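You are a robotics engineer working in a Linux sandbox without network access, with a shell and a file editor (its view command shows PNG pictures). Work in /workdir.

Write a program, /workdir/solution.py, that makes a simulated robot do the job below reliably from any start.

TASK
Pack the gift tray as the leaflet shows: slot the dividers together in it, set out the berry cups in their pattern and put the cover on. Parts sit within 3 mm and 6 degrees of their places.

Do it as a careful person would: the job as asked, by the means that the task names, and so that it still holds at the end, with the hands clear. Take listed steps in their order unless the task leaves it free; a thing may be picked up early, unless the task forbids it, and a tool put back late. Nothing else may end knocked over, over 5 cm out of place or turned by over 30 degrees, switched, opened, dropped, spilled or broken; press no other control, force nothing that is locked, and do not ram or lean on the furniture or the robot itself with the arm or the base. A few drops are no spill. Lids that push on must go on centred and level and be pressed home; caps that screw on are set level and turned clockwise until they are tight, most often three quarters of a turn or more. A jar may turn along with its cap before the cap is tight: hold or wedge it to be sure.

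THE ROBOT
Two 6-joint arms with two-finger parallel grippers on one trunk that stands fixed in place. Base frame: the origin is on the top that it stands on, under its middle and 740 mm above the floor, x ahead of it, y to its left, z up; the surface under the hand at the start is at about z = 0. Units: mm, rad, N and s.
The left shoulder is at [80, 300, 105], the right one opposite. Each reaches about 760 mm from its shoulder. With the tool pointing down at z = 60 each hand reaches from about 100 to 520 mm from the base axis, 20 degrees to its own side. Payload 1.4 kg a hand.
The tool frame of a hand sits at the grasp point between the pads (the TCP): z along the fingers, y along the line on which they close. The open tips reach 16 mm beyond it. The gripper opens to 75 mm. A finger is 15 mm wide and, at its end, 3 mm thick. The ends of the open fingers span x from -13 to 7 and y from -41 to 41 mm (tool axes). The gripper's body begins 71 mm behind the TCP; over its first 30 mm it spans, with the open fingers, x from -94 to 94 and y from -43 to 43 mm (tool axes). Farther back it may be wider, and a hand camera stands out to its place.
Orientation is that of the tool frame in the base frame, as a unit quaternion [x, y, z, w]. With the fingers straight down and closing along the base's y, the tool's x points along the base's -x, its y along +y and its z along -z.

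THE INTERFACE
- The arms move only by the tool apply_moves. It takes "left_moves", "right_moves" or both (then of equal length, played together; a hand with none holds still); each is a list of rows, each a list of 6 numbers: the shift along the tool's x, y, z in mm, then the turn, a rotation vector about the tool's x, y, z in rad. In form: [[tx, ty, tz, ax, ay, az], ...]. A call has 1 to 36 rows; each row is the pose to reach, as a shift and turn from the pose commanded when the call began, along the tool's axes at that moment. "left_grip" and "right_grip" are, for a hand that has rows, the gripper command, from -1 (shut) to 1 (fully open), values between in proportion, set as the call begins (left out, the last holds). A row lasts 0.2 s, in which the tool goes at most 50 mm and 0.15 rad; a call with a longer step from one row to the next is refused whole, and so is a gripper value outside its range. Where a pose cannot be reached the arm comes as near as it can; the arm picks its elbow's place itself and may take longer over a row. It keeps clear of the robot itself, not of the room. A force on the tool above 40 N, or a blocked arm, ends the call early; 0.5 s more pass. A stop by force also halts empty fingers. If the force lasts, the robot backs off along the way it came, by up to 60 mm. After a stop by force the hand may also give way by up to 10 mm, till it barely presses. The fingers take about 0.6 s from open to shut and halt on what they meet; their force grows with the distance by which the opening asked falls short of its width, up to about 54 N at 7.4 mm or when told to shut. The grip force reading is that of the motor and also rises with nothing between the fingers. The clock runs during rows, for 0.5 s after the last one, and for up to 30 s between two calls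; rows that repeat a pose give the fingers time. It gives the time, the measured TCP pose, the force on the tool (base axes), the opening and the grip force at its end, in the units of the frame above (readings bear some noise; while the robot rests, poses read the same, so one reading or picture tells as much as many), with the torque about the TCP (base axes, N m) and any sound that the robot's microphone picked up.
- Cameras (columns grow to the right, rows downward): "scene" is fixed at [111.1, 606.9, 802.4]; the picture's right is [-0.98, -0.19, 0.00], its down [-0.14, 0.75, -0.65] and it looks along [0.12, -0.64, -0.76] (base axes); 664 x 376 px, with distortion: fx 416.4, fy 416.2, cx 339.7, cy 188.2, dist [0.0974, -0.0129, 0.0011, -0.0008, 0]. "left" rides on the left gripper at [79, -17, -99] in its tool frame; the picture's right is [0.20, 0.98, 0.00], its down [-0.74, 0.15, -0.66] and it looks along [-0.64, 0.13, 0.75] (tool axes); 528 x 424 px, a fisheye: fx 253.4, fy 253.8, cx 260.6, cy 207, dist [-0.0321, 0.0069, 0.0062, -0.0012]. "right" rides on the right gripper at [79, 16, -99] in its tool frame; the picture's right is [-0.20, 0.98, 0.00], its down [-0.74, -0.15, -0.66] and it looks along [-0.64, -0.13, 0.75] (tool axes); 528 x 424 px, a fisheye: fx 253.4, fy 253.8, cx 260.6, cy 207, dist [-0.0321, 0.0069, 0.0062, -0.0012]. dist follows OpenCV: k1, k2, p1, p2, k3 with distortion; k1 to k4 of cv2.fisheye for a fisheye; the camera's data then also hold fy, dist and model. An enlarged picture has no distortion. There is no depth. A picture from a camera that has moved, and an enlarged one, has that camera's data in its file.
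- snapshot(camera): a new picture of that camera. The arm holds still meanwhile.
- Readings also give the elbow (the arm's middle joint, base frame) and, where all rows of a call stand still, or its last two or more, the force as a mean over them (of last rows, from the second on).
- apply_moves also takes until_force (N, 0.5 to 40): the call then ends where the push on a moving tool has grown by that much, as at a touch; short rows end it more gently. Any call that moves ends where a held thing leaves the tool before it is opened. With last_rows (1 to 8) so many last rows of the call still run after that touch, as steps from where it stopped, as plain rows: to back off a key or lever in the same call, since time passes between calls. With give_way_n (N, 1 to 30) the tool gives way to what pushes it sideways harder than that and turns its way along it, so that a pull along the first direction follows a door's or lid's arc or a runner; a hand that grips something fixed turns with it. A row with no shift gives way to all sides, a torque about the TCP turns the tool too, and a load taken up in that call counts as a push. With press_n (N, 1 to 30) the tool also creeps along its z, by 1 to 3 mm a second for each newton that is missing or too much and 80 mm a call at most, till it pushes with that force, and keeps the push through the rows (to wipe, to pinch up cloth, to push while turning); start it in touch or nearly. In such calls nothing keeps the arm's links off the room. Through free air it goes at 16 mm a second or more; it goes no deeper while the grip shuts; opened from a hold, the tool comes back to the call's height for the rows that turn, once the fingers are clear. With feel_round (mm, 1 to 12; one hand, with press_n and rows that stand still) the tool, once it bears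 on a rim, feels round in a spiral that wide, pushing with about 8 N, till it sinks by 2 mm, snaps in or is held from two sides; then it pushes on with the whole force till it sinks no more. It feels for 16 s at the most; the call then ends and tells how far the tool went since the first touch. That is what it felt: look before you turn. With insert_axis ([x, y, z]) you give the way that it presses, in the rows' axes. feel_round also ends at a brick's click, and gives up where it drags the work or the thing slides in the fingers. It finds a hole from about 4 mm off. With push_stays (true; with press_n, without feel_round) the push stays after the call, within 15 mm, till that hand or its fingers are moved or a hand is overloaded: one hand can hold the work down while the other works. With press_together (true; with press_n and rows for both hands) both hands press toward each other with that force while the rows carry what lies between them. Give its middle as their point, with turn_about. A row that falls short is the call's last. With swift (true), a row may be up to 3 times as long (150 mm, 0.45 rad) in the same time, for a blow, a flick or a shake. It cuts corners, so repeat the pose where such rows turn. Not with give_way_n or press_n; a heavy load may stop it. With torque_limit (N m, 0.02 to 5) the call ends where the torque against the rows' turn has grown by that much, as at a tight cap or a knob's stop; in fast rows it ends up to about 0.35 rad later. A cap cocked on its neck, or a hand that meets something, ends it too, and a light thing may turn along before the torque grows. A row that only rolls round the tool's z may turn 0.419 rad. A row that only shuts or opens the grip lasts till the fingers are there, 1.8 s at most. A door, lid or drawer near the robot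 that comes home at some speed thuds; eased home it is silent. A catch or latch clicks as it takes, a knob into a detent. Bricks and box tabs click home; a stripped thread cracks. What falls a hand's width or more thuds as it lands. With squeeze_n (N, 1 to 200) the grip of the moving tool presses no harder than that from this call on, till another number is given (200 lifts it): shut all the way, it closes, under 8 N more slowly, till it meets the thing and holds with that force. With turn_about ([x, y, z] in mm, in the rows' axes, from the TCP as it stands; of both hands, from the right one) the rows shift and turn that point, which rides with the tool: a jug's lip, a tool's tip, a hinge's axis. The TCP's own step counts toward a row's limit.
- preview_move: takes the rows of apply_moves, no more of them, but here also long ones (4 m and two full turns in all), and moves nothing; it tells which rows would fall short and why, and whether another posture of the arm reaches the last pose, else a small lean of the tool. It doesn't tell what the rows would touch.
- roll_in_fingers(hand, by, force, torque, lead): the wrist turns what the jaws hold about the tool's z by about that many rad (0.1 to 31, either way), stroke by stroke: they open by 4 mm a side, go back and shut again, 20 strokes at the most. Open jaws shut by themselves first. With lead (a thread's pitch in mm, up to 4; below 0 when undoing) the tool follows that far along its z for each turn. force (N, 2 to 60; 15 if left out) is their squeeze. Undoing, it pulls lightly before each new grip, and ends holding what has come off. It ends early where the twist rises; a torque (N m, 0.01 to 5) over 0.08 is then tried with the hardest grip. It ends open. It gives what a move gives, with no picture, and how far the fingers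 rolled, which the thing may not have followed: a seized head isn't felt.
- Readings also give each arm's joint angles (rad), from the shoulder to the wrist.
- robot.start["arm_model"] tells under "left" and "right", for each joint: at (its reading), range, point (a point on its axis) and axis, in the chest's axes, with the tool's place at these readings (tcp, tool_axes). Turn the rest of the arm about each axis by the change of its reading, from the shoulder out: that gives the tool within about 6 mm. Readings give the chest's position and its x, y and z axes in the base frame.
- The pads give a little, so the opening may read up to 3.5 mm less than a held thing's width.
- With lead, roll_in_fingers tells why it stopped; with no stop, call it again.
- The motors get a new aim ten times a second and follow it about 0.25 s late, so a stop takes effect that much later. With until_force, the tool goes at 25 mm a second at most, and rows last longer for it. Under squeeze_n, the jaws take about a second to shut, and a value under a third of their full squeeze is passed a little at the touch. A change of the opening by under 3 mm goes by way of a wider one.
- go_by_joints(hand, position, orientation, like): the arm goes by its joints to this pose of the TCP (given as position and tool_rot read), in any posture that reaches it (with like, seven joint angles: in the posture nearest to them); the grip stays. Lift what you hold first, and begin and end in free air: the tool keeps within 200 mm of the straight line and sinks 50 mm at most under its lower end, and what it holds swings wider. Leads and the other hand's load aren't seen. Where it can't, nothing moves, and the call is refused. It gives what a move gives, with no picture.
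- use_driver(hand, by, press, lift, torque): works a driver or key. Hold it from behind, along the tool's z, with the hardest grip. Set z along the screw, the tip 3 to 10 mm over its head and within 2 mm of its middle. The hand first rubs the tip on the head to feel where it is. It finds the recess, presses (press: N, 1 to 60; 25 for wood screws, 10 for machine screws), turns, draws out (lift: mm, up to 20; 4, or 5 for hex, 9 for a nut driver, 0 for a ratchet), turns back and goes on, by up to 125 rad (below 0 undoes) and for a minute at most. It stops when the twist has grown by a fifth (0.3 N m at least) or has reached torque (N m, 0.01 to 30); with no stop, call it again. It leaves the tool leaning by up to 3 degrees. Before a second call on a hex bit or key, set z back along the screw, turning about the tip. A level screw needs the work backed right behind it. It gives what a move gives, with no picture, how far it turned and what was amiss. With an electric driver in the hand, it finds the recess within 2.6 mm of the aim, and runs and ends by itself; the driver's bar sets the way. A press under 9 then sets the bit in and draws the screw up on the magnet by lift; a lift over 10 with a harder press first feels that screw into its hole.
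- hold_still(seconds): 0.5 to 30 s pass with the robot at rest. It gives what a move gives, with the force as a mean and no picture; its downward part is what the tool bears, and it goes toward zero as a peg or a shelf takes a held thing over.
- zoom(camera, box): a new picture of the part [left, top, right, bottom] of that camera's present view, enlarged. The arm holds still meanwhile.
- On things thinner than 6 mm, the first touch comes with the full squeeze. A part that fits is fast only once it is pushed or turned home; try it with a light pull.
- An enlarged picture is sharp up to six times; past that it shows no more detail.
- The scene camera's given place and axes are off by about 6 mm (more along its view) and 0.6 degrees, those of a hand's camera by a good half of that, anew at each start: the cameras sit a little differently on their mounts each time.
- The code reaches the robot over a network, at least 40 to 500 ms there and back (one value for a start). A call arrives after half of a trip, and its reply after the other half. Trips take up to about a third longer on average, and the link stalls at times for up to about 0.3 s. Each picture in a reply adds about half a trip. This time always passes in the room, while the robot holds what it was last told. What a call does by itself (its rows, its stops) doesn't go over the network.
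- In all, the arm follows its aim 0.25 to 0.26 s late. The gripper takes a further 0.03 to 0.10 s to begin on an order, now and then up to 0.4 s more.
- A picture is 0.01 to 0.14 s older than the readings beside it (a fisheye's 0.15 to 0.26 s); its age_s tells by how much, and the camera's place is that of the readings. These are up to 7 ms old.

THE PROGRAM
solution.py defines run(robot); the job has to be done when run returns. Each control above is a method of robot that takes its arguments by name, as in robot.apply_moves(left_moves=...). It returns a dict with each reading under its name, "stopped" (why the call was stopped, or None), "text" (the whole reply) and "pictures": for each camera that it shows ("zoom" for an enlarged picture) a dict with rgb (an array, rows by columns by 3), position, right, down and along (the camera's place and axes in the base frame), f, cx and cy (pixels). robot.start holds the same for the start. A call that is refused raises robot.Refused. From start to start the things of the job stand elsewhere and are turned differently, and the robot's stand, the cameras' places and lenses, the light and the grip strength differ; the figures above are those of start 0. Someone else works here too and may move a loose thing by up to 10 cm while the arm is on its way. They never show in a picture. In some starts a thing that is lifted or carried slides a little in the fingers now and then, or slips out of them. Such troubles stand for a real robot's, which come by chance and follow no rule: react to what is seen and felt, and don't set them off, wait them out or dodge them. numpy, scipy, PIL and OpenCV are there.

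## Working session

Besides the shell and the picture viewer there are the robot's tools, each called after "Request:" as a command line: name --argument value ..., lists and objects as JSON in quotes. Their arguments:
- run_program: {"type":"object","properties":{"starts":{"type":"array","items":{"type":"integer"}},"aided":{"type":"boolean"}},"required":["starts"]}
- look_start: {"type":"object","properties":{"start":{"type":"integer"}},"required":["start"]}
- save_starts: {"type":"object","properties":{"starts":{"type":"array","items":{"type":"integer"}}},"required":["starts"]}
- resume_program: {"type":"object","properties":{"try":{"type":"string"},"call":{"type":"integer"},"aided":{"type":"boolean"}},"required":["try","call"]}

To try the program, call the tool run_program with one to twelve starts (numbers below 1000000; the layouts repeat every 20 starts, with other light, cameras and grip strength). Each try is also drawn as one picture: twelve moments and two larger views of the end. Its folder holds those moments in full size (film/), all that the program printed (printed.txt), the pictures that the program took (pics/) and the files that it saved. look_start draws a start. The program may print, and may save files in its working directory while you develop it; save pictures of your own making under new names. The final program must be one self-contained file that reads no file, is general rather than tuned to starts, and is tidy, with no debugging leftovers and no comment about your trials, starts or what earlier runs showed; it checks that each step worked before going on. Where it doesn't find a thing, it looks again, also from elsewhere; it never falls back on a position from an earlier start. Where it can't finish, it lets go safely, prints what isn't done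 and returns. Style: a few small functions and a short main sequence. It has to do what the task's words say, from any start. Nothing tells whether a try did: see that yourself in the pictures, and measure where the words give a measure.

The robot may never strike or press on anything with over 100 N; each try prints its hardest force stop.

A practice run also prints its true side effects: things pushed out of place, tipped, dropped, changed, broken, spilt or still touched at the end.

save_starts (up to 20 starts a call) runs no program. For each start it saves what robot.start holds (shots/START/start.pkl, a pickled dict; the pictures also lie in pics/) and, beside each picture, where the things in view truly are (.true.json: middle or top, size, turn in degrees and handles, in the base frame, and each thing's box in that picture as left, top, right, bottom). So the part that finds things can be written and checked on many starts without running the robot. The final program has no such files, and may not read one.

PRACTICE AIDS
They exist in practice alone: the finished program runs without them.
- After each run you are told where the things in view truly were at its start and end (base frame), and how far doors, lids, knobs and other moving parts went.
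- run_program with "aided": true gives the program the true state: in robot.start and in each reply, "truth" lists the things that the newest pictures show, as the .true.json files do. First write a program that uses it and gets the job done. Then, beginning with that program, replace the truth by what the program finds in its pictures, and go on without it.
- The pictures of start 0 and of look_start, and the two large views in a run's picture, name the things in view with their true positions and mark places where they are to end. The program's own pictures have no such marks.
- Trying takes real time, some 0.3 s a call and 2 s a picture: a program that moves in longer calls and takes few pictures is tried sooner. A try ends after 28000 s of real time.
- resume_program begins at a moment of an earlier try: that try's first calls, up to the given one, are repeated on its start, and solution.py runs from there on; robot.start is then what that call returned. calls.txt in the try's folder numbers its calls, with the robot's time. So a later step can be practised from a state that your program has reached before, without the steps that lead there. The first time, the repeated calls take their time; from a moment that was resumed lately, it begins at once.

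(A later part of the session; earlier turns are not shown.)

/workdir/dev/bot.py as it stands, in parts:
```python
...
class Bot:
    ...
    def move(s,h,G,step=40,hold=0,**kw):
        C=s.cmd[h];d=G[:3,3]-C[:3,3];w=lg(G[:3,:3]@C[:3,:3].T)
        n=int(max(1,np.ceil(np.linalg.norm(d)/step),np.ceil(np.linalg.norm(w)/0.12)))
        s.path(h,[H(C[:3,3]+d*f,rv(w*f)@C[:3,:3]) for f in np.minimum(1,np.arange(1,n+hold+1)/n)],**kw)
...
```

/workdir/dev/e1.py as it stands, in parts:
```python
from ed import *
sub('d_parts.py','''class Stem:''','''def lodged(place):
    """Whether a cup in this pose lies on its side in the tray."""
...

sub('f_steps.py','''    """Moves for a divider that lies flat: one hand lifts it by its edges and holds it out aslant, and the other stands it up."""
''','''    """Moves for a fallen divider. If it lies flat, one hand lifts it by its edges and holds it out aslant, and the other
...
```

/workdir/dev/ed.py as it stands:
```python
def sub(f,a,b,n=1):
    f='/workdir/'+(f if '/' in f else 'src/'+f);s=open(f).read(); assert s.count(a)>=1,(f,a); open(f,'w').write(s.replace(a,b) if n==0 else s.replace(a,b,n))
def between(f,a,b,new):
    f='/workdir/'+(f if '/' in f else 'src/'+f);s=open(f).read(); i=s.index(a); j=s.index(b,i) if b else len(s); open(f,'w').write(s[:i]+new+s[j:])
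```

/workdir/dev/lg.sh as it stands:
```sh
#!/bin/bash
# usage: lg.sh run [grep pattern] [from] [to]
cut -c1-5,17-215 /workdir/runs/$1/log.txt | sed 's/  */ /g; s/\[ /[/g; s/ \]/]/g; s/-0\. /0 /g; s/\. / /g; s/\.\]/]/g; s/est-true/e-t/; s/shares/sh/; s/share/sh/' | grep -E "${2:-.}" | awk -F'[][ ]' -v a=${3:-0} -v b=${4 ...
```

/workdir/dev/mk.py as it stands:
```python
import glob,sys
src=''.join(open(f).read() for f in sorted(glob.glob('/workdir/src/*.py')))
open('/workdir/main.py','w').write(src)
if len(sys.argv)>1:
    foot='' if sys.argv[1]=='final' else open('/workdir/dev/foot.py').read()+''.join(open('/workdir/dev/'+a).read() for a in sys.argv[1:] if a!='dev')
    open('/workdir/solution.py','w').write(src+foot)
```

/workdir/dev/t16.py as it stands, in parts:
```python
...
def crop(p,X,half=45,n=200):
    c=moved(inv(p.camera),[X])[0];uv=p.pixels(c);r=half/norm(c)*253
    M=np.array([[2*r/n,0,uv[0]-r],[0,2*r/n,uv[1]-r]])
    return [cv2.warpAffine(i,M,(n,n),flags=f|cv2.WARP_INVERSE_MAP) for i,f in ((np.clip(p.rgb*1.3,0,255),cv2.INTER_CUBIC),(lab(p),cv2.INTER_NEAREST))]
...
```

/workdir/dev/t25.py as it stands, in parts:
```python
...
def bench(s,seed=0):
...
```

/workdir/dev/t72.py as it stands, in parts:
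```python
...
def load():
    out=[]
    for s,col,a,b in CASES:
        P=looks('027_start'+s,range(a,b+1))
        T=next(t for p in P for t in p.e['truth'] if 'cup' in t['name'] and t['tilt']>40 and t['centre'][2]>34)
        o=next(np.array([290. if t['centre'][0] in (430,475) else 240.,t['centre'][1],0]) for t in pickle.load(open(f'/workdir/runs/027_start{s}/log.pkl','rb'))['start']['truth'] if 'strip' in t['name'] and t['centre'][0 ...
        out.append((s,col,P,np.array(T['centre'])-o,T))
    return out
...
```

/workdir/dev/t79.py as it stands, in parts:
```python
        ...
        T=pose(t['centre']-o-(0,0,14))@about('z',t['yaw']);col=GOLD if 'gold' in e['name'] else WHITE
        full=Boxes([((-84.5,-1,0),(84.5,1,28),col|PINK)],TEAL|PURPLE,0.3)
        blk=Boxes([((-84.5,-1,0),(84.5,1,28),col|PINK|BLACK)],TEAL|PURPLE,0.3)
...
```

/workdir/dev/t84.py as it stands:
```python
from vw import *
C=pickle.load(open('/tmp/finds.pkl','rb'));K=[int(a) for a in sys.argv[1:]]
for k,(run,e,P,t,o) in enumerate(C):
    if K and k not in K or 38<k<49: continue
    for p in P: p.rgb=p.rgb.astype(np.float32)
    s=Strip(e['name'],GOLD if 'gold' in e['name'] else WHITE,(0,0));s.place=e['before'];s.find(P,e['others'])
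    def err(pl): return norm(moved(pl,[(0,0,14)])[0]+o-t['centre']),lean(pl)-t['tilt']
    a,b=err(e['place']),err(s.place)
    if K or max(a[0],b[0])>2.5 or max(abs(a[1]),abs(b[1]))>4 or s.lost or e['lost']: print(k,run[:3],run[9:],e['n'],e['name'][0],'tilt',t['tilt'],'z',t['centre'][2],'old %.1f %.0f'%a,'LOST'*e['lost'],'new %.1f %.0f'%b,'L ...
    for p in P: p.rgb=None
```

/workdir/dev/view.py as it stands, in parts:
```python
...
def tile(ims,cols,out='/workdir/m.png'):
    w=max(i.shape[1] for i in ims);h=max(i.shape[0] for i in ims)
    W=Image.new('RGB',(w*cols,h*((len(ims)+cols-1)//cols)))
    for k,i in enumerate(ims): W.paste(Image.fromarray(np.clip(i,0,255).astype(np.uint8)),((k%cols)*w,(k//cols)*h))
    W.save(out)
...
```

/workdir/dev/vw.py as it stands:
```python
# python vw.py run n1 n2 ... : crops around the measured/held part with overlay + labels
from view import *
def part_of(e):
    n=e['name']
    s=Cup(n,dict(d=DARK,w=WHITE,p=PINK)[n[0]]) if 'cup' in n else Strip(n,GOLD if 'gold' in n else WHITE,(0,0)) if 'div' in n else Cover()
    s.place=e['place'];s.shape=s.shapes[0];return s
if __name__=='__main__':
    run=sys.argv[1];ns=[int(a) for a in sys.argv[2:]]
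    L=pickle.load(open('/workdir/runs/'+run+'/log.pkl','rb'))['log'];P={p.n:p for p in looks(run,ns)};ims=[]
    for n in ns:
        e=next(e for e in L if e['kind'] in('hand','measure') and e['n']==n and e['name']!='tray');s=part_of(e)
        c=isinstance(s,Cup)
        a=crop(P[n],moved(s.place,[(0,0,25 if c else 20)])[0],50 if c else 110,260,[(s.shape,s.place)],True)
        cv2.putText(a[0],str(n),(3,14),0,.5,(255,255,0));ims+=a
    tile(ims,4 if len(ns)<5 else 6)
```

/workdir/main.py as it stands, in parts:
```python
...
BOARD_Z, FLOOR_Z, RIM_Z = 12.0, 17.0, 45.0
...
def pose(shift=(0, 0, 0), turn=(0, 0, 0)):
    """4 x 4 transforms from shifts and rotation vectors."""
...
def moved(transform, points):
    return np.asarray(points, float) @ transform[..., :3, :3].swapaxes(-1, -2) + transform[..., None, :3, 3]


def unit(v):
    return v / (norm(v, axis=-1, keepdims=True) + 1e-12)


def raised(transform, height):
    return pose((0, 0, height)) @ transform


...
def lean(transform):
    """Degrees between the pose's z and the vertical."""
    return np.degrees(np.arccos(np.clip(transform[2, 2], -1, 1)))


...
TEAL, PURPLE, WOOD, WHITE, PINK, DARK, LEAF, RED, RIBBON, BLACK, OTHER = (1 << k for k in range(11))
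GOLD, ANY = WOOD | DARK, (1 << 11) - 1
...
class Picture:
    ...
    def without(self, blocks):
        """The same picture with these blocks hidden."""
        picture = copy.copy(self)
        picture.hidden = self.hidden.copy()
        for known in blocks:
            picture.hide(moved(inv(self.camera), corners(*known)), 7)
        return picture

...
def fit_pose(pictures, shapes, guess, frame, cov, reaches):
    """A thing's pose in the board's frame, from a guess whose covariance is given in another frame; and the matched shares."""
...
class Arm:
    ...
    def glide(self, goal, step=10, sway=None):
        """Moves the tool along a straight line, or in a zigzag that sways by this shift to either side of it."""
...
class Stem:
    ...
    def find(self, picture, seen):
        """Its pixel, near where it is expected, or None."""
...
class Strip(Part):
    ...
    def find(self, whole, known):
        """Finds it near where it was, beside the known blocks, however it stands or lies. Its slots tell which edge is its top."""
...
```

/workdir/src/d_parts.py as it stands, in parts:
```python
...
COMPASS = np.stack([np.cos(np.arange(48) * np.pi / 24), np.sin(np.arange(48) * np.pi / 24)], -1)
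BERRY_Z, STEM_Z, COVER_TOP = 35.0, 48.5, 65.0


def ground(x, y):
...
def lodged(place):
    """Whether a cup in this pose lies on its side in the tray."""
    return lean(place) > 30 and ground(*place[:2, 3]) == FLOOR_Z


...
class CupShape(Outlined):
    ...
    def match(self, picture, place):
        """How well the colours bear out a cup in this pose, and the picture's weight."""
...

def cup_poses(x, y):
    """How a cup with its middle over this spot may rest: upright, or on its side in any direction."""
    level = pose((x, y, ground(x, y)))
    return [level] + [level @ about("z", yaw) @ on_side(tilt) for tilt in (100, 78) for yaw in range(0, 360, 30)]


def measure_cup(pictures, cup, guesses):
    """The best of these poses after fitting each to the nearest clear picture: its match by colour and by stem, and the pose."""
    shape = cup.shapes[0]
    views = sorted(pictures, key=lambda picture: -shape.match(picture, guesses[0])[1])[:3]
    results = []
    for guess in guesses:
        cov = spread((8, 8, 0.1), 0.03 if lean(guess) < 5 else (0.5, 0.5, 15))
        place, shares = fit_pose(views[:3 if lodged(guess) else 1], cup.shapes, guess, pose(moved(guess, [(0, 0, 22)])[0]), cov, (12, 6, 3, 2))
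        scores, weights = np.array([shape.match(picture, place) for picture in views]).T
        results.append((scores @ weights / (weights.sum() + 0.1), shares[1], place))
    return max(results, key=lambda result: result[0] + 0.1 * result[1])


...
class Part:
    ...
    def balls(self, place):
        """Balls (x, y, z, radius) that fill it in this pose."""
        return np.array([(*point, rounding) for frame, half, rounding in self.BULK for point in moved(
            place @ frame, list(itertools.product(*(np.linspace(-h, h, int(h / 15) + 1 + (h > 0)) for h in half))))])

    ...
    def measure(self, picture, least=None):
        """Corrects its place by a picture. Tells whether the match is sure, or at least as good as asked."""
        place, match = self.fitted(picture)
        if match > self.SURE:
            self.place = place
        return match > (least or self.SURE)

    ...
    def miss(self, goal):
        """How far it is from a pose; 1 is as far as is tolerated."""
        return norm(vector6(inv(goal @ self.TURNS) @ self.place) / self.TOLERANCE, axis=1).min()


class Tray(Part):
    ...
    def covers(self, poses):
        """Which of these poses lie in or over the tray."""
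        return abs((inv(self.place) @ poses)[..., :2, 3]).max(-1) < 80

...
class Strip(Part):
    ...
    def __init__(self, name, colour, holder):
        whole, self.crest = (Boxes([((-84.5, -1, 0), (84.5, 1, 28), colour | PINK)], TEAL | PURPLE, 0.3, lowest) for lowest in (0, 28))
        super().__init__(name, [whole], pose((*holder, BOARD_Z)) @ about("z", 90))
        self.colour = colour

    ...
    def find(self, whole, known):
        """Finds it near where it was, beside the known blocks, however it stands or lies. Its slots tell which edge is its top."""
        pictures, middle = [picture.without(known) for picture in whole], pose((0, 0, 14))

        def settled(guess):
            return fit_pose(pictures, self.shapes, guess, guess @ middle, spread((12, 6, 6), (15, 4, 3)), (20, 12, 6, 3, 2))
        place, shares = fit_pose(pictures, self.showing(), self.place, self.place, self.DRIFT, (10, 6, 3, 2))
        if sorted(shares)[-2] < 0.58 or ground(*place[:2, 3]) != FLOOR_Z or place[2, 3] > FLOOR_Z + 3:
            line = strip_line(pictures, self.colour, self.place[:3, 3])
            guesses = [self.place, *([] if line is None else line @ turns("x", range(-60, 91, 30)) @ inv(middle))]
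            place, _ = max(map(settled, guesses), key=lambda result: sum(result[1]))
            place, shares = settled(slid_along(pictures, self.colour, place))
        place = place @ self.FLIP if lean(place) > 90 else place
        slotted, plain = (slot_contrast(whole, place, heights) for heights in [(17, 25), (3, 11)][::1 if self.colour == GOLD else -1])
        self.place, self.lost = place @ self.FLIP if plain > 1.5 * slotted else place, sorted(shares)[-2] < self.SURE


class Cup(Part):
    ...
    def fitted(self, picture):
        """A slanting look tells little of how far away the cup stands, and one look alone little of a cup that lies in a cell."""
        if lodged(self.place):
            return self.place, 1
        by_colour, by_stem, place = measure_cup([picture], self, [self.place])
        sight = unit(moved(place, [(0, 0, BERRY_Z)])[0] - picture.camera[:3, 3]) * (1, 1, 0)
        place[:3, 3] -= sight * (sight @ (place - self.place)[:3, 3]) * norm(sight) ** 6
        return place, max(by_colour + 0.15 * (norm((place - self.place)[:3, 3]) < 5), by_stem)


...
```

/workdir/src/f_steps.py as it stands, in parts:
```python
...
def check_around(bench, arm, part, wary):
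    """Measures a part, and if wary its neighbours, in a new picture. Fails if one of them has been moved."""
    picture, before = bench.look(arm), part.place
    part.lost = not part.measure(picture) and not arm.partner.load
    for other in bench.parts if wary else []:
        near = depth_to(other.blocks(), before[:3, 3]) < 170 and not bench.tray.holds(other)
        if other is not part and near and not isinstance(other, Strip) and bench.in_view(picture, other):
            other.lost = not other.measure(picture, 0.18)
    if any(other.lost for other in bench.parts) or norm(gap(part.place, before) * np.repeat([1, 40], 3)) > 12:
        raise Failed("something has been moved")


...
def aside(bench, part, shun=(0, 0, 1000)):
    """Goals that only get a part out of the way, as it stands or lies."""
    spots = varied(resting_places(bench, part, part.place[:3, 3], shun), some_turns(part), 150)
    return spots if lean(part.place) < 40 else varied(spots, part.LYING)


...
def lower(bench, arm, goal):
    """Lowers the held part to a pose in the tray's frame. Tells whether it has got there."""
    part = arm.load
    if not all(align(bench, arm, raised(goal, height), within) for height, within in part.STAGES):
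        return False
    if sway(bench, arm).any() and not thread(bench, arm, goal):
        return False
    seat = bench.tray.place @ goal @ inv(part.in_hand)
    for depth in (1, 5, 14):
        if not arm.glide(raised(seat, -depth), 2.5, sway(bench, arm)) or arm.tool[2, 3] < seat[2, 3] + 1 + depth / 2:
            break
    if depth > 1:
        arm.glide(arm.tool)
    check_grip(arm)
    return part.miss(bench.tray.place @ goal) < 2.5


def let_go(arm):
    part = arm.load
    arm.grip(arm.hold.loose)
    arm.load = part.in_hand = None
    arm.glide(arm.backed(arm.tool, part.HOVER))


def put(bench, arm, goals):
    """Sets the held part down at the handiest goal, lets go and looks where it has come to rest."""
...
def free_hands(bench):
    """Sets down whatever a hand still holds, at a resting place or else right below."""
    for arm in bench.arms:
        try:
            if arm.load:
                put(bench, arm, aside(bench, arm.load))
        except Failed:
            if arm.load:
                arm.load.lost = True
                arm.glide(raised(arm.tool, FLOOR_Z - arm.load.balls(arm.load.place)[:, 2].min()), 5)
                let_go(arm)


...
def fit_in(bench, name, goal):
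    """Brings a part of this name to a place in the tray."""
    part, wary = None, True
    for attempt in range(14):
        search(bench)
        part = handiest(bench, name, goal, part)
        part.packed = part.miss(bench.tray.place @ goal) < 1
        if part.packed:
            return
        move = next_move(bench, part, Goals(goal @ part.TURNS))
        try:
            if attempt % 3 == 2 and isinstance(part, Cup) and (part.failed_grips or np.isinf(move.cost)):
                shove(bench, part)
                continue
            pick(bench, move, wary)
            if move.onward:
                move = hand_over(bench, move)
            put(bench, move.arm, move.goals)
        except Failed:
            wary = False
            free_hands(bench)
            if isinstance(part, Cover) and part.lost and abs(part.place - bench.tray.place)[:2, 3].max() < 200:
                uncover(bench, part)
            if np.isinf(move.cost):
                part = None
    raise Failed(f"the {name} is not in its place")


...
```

```bash
cd /workdir/dev; sed -i "s/'LOST'\*e\['lost'\]/'LOST'*bool(e['lost'])/" t84.py; time python t84.py
```

```text
12 022 25 307 g tilt 0 z 26.0 old 173.3 4 LOST new 187.6 176 LOST
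13 022 25 313 g tilt 0 z 26.0 old 173.3 4 LOST new 173.3 4 LOST
14 022 25 339 g tilt 0 z 26.0 old 173.3 4 LOST new 186.2 4 LOST
15 022 25 365 g tilt 0 z 26.0 old 173.3 4 LOST new 187.6 4 LOST
19 022 27 253 w tilt 0 z 31.0 old 2.6 1  new 4.1 1 
24 022 31 266 w tilt 0 z 31.0 old 2.5 1  new 3.5 1 
52 028 1020 188 w tilt 0 z 31.0 old 2.3 5  new 1.7 0 
53 028 1020 209 w tilt 0 z 31.0 old 4.7 18  new 2.7 5 
54 028 1020 225 w tilt 2 z 31.0 old 2.8 4  new 5.7 21 
58 028 2000 164 g tilt 163 z 26.0 old 0.6 -146  new 0.6 0 
59 028 2000 214 w tilt 128 z 21.0 old 31.2 -123  new 1.0 0 
63 028 2003 48 g tilt 135 z 23.0 old 0.7 -90  new 0.7 0 
67 028 2003 175 w tilt 105 z 17.0 old 0.7 -3  new 2.1 7 
68 028 2003 193 w tilt 105 z 17.0 old 6.3 15  new 6.6 16 
69 028 2003 199 w tilt 105 z 17.0 old 5.8 15  new 5.4 14 
70 028 2003 221 w tilt 120 z 19.0 old 0.2 4  new 0.6 2 
72 028 2003 253 w tilt 90 z 13.0 old 1.4 -2  new 2.9 -12 
73 028 2003 264 w tilt 90 z 13.0 old 2.4 -7  new 2.4 -8 
74 028 2003 273 w tilt 90 z 13.0 old 2.2 -6  new 3.0 -11 
75 028 2003 282 w tilt 90 z 13.0 old 1.5 -1  new 3.0 -11 
76 028 2003 291 w tilt 90 z 13.0 old 1.9 -6  new 2.8 -11 
77 028 2003 300 w tilt 90 z 13.0 old 1.6 -5  new 2.2 -10 
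81 028 2005 278 w tilt 0 z 38.0 old 11.7 3  new 1.2 1 
84 028 2010 102 g tilt 90 z 39.0 old 50.4 -3  new 1.6 -3 
85 028 2010 148 g tilt 0 z 26.0 old 49.0 0  new 0.7 0 
86 028 2010 159 g tilt 0 z 26.0 old 48.0 0  new 1.3 0 
87 028 2010 170 g tilt 0 z 26.0 old 46.9 0  new 0.9 0 
88 028 2010 335 g tilt 0 z 26.0 old 44.8 0  new 0.9 0 
91 028 2010 425 g tilt 90 z 13.0 old 0.9 -0  new 0.9 -2 LOST
117 028 2014 217 w tilt 91 z 15.0 old 32.8 -1  new 26.9 -2 
real	1m9.232s
user	1m7.273s
sys	0m1.666s
```

```bash
cd /workdir/dev; cat > t85.py <<'E'
from vw import *
C=pickle.load(open('/tmp/finds.pkl','rb'));ims=[]
for k in map(int,sys.argv[1:]):
    run,e,P,t,o=C[k]
    for p in P: p.rgb=p.rgb.astype(np.float32)
    s=Strip(e['name'],GOLD if 'gold' in e['name'] else WHITE,(0,0));s.place=e['before'];s.find(P,e['others'])
    Q=[p.without(e['others']) for p in P]
    print(k,fit_pose(Q,s.shapes,s.place,s.place,s.DRIFT,(2,))[1])
    for q in Q[:3]: ims+=crop(q,moved(s.place,[(0,0,14)])[0],125,250,[(s.shapes[0],s.place)],True)
tile(ims,6)
E
python t85.py 72 91 68; cd ..; dev/lg.sh 028_start2003 'measure w|FIND|PICK|PUT|DROP|HANDOVER|DONE|FAILED|NOT HOME|THREAD|!!' 253 330 | sed 's/divider //; s/goals //' | cut -c1-150 | head -20
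```

```text
72 [np.float64(0.24848484848484848), np.float64(0.532051282051282), np.float64(0.5032258064516129)]
91 [np.float64(0.6066666666666667), np.float64(0.32786885245901637), np.float64(0.3202247191011236)]
68 [np.float64(0.8387096774193549), np.float64(0.9212598425196851), np.float64(0.539568345323741)]
[253 FIND white ok lean 88 [196.1 0 14 67.5 68.9 70.5] e-t [0.14 0.26 1.36] tilt 90 yaw -89.0
[253 PICK white [196 0 14 67 69 71] 20 cost 125 right OTHERGRIP tilt 2
[256 measure white True sh 0.40 [196.43 0.13 13.54 67.93 68.65 70.92] e-t [0.42 0.35 0.93] tilt 90 yaw -89.0
[258 measure white False sh 0.39 [196.43 0.13 13.54 67.93 68.65 70.92] e-t [0.42 0.35 0.93] tilt 90 yaw -89.0
[258 FAILED something has been moved
[264 FIND white ok lean 83 [196.3 0 13.7 63.3 65 72.7] e-t [0.22 0.23 2.37] tilt 90 yaw -89.0
[264 PICK white [196 0 14 63 65 73] 20 cost 110 right OTHERGRIP tilt 7
[267 measure white False sh 0.39 [196.32 0.01 13.66 63.25 64.99 72.67] e-t [0.22 0.23 2.37] tilt 90 yaw -89.0
[267 FAILED something has been moved
[273 FIND white ok lean 84 [196.4 0 13.7 64 65.5 72.6] e-t [0.29 0.21 2.17] tilt 90 yaw -89.0
[273 PICK white [196 0 14 64 65 73] 20 cost 110 right OTHERGRIP tilt 6
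[276 measure white False sh 0.37 [196.38 -0.02 13.66 64.04 65.5 72.57] e-t [0.29 0.21 2.17] tilt 90 yaw -89.0
[276 FAILED something has been moved
[282 FIND white ok lean 89 [196.1 0.1 14.2 67.7 69.4 70.1] e-t [0.12 0.3 1.45] tilt 90 yaw -89.0
[282 PICK white [196 0 14 68 69 70] 20 cost 130 right OTHERGRIP tilt 1
[285 measure white False sh 0.38 [196.13 0.07 14.2 67.72 69.43 70.06] e-t [0.12 0.3 1.45] tilt 90 yaw -89.0
[285 FAILED something has been moved
[291 FIND white ok lean 84 [196.4 0 13.4 63.9 65.6 72.5] e-t [0.31 0.23 1.87] tilt 90 yaw -89.0
[291 PICK white [196 0 13 64 66 72] 20 cost 112 right OTHERGRIP tilt 6
[294 measure white False sh 0.38 [196.4 0 13.36 63.93 65.56 72.46] e-t [0.31 0.23 1.87] tilt 90 yaw -89.0
```

View /workdir/m.png

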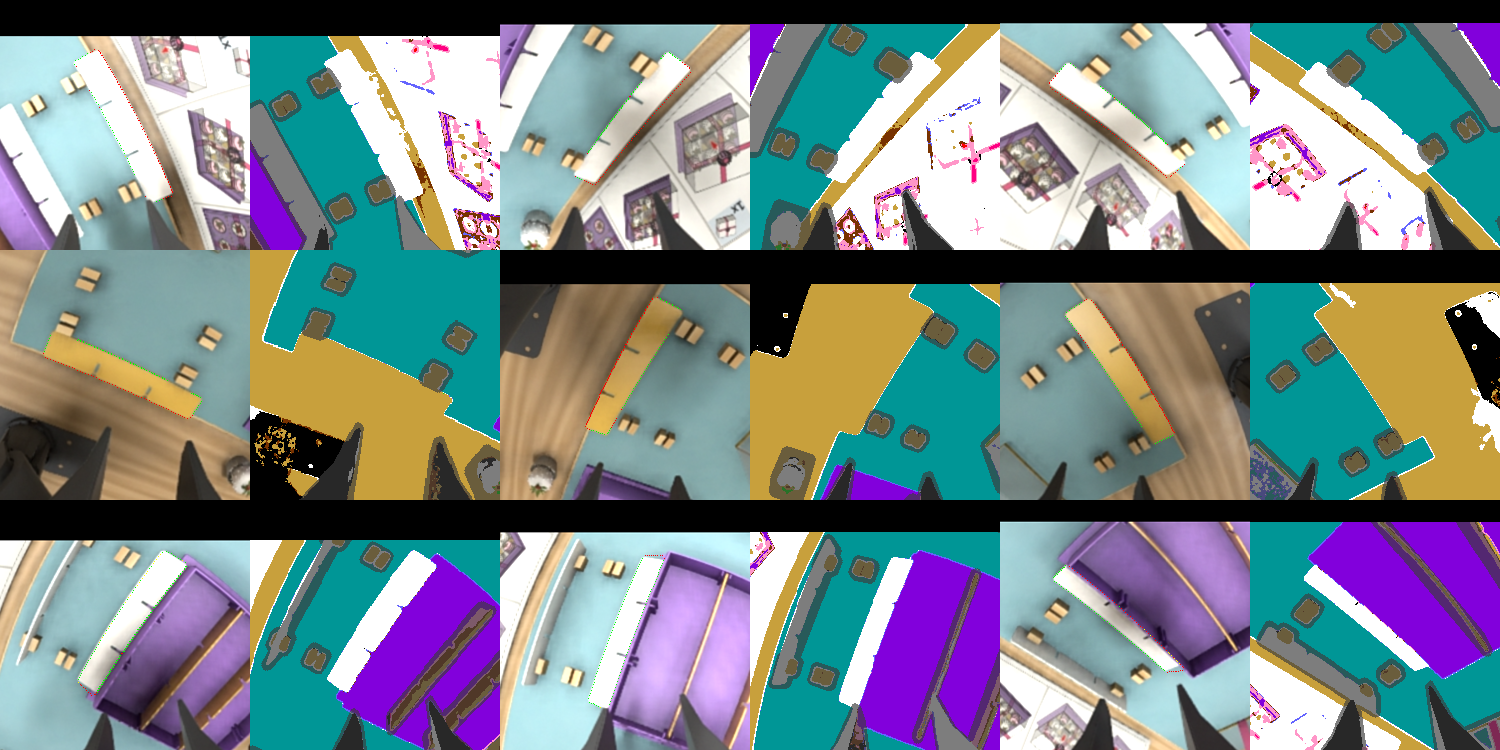

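```bash
cd /workdir/dev; python - <<'E'
from ed import *
sub('d_parts.py','colour | PINK)], TEAL | PURPLE, 0.3, lowest)','colour | PINK)], TEAL | PURPLE | WOOD, 0.3, lowest)')
sub('d_parts.py','sorted(shares)[-2] < self.SURE\n','sorted(shares)[-2] < 0.3\n')
# cups
between('d_parts.py','        place, shares = fit_pose(views[:3 if lodged','    return max(results','''        shapes = cup.shapes if lean(guess) < 5 or lodged(guess) else [shape]
        place, _ = fit_pose(views[:3 if lodged(guess) else 1], shapes, guess, pose(moved(guess, [(0, 0, 22)])[0]), cov, (12, 6, 3, 2))
        scores, weights = np.array([shape.match(picture, place) for picture in views]).T
        results.append((scores @ weights / (weights.sum() + 0.1), stem.find(views[0], inv(views[0].camera) @ place) is not None, place))
''')
sub('d_parts.py','''    """The best of these poses after fitting each to the nearest clear picture: its match by colour and by stem, and the pose."""
    shape = cup.shapes[0]
''','''    """The best of these poses after fitting each to the nearest clear picture: its match by colour, whether the stem shows, and the pose."""
    shape, stem = cup.shapes
''')
sub('d_parts.py','''        by_colour, by_stem, place = measure_cup([picture], self, [self.place])
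''','''        guesses = [self.place] if lean(self.place) < 30 else [tilted(self.place, tilt) for tilt in (*LYING_TILTS, 0)]
        by_colour, by_stem, place = measure_cup([picture], self, guesses)
''')
sub('d_parts.py','''def cup_poses(x, y):''','''def tilted(place, tilt):
    """A lying cup's pose, tipped about its middle to this angle from the vertical."""
    middle, across = moved(place, [(0, 0, 22)])[0], unit(np.cross((0, 0, 1), place[:3, 2]))
    return pose(middle + (0, 0, 2 * (tilt == 0)), across * np.radians(tilt - lean(place))) @ pose(-middle) @ place


def cup_poses(x, y):''')
sub('d_parts.py','for tilt in (100, 78) for yaw','for tilt in LYING_TILTS for yaw')
sub('d_parts.py','BERRY_Z, STEM_Z, COVER_TOP = 35.0, 48.5, 65.0\n','BERRY_Z, STEM_Z, COVER_TOP = 35.0, 48.5, 65.0\nLYING_TILTS = (100, 78)\n')
sub('f_steps.py','part.lost = not part.measure(picture) and not arm.partner.load','part.lost = not part.measure(picture, None if wary else 0.25) and not arm.partner.load')
sub('f_steps.py','(part.failed_grips or np.isinf(move.cost))','(len(part.failed_grips) > 1 or np.isinf(move.cost))')
sub('f_steps.py','return part.miss(bench.tray.place @ goal) < 2.5','return part.miss(bench.tray.place @ goal) < (2.5 if bench.tray.covers(seat) else 5)')
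sub('f_steps.py','''    for arm in bench.arms:
        try:
            if arm.load:
                put(bench, arm, aside(bench, arm.load))
        except Failed:
            if arm.load:
                arm.load.lost = True
                arm.glide(raised(arm.tool, FLOOR_Z - arm.load.balls(arm.load.place)[:, 2].min()), 5)
                let_go(arm)
''','''    for arm, part in [(arm, arm.load) for arm in bench.arms if arm.load]:
        with contextlib.suppress(Failed):
            put(bench, arm, aside(bench, part))
        if arm.load:
            arm.glide(raised(arm.tool, FLOOR_Z - part.balls(part.place)[:, 2].min()), 5)
            let_go(arm)
        part.lost = True
''')
E
python mk.py; python t84.py; sed -i 's/TEAL|PURPLE,0.3)/TEAL|PURPLE|WOOD,0.3)/' t79.py;  python t79.py $(ls ../runs | grep -E '^02[68]_') | grep -vE 'blk|crestb'
```

```text
12 022 25 307 g tilt 0 z 26.0 old 173.3 4 LOST new 187.6 176 LOST
13 022 25 313 g tilt 0 z 26.0 old 173.3 4 LOST new 173.3 4 LOST
14 022 25 339 g tilt 0 z 26.0 old 173.3 4 LOST new 186.2 4 LOST
15 022 25 365 g tilt 0 z 26.0 old 173.3 4 LOST new 187.6 4 LOST
19 022 27 253 w tilt 0 z 31.0 old 2.6 1  new 4.1 1 
24 022 31 266 w tilt 0 z 31.0 old 2.5 1  new 3.5 1 
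52 028 1020 188 w tilt 0 z 31.0 old 2.3 5  new 1.7 0 
53 028 1020 209 w tilt 0 z 31.0 old 4.7 18  new 2.6 5 
54 028 1020 225 w tilt 2 z 31.0 old 2.8 4  new 5.7 21 
58 028 2000 164 g tilt 163 z 26.0 old 0.6 -146  new 0.6 0 
59 028 2000 214 w tilt 128 z 21.0 old 31.2 -123  new 1.0 0 
63 028 2003 48 g tilt 135 z 23.0 old 0.7 -90  new 0.7 0 
67 028 2003 175 w tilt 105 z 17.0 old 0.7 -3  new 2.1 7 
68 028 2003 193 w tilt 105 z 17.0 old 6.3 15  new 6.6 16 
69 028 2003 199 w tilt 105 z 17.0 old 5.8 15  new 5.4 14 
70 028 2003 221 w tilt 120 z 19.0 old 0.2 4  new 0.7 1 
73 028 2003 264 w tilt 90 z 13.0 old 2.4 -7  new 0.7 -0 
74 028 2003 273 w tilt 90 z 13.0 old 2.2 -6  new 0.7 0 
76 028 2003 291 w tilt 90 z 13.0 old 1.9 -6  new 0.6 -0 
77 028 2003 300 w tilt 90 z 13.0 old 1.6 -5  new 0.4 -0 
81 028 2005 278 w tilt 0 z 38.0 old 11.7 3  new 0.9 1 
84 028 2010 102 g tilt 90 z 39.0 old 50.4 -3  new 1.6 -3 
85 028 2010 148 g tilt 0 z 26.0 old 49.0 0  new 0.7 0 
86 028 2010 159 g tilt 0 z 26.0 old 48.0 0  new 1.3 0 
87 028 2010 170 g tilt 0 z 26.0 old 46.9 0  new 0.9 0 
88 028 2010 335 g tilt 0 z 26.0 old 44.8 0  new 0.9 0 
117 028 2014 217 w tilt 91 z 15.0 old 32.8 -1  new 27.0 -2 
tray 0 white 0 dim 0 105
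   full    share min 0.51 p5 0.59 med 0.79 | y rms 0.56 max 1.50 | z rms 0.22 max 0.59 | lean max 1.2
   crest   share min 0.64 p5 0.68 med 0.79 | y rms 0.37 max 1.14 | z rms 0.20 max 0.62 | lean max 0.2
tray 0 white 0 dim 1 4
   full    share min 0.57 p5 0.58 med 0.69 | y rms 0.30 max 0.94 | z rms 0.27 max 0.53 | lean max 0.7
   crest   share min 0.67 p5 0.67 med 0.69 | y rms 0.14 max 0.51 | z rms 0.26 max 0.49 | lean max 0.1
tray 0 white 1 dim 0 121
   full    share min 0.00 p5 0.80 med 0.93 | y rms 0.45 max 1.78 | z rms 0.21 max 0.54 | lean max 1.5
   crest   share min 0.00 p5 0.86 med 0.94 | y rms 0.37 max 1.65 | z rms 0.21 max 0.55 | lean max 0.2
tray 0 white 1 dim 1 6
   full    share min 0.49 p5 0.55 med 0.80 | y rms 0.61 max 2.08 | z rms 0.27 max 0.32 | lean max 0.4
   crest   share min 0.89 p5 0.90 med 0.93 | y rms 0.64 max 2.16 | z rms 0.19 max 0.30 | lean max 0.3
tray 1 white 0 dim 0 132
   full    share min 0.47 p5 0.52 med 0.86 | y rms 0.54 max 1.52 | z rms 0.28 max 0.87 | lean max 1.7
   crest   share min 0.88 p5 0.91 med 0.98 | y rms 0.43 max 1.00 | z rms 0.22 max 0.65 | lean max 0.2
tray 1 white 0 dim 1 6
   full    share min 0.60 p5 0.64 med 0.83 | y rms 0.72 max 1.45 | z rms 0.21 max 0.32 | lean max 1.6
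   crest   share min 0.94 p5 0.94 med 0.97 | y rms 0.50 max 1.19 | z rms 0.13 max 0.25 | lean max 0.1
tray 1 white 1 dim 0 118
   full    share min 0.43 p5 0.52 med 0.73 | y rms 0.64 max 1.58 | z rms 0.26 max 0.67 | lean max 1.9
   crest   share min 0.49 p5 0.77 med 0.89 | y rms 0.55 max 1.36 | z rms 0.23 max 0.58 | lean max 0.2
tray 1 white 1 dim 1 8
   full    share min 0.25 p5 0.28 med 0.41 | y rms 0.75 max 1.49 | z rms 0.25 max 0.41 | lean max 1.2
   crest   share min 0.47 p5 0.51 med 0.78 | y rms 0.68 max 1.00 | z rms 0.22 max 0.40 | lean max 0.1
```

```bash
cd /workdir/dev; cp -r ../src /tmp/src_029; python mk.py dev x4.py x5.py; python -c "
import ast;ast.parse(open('/workdir/solution.py').read())"
```

```text
(no output)
```

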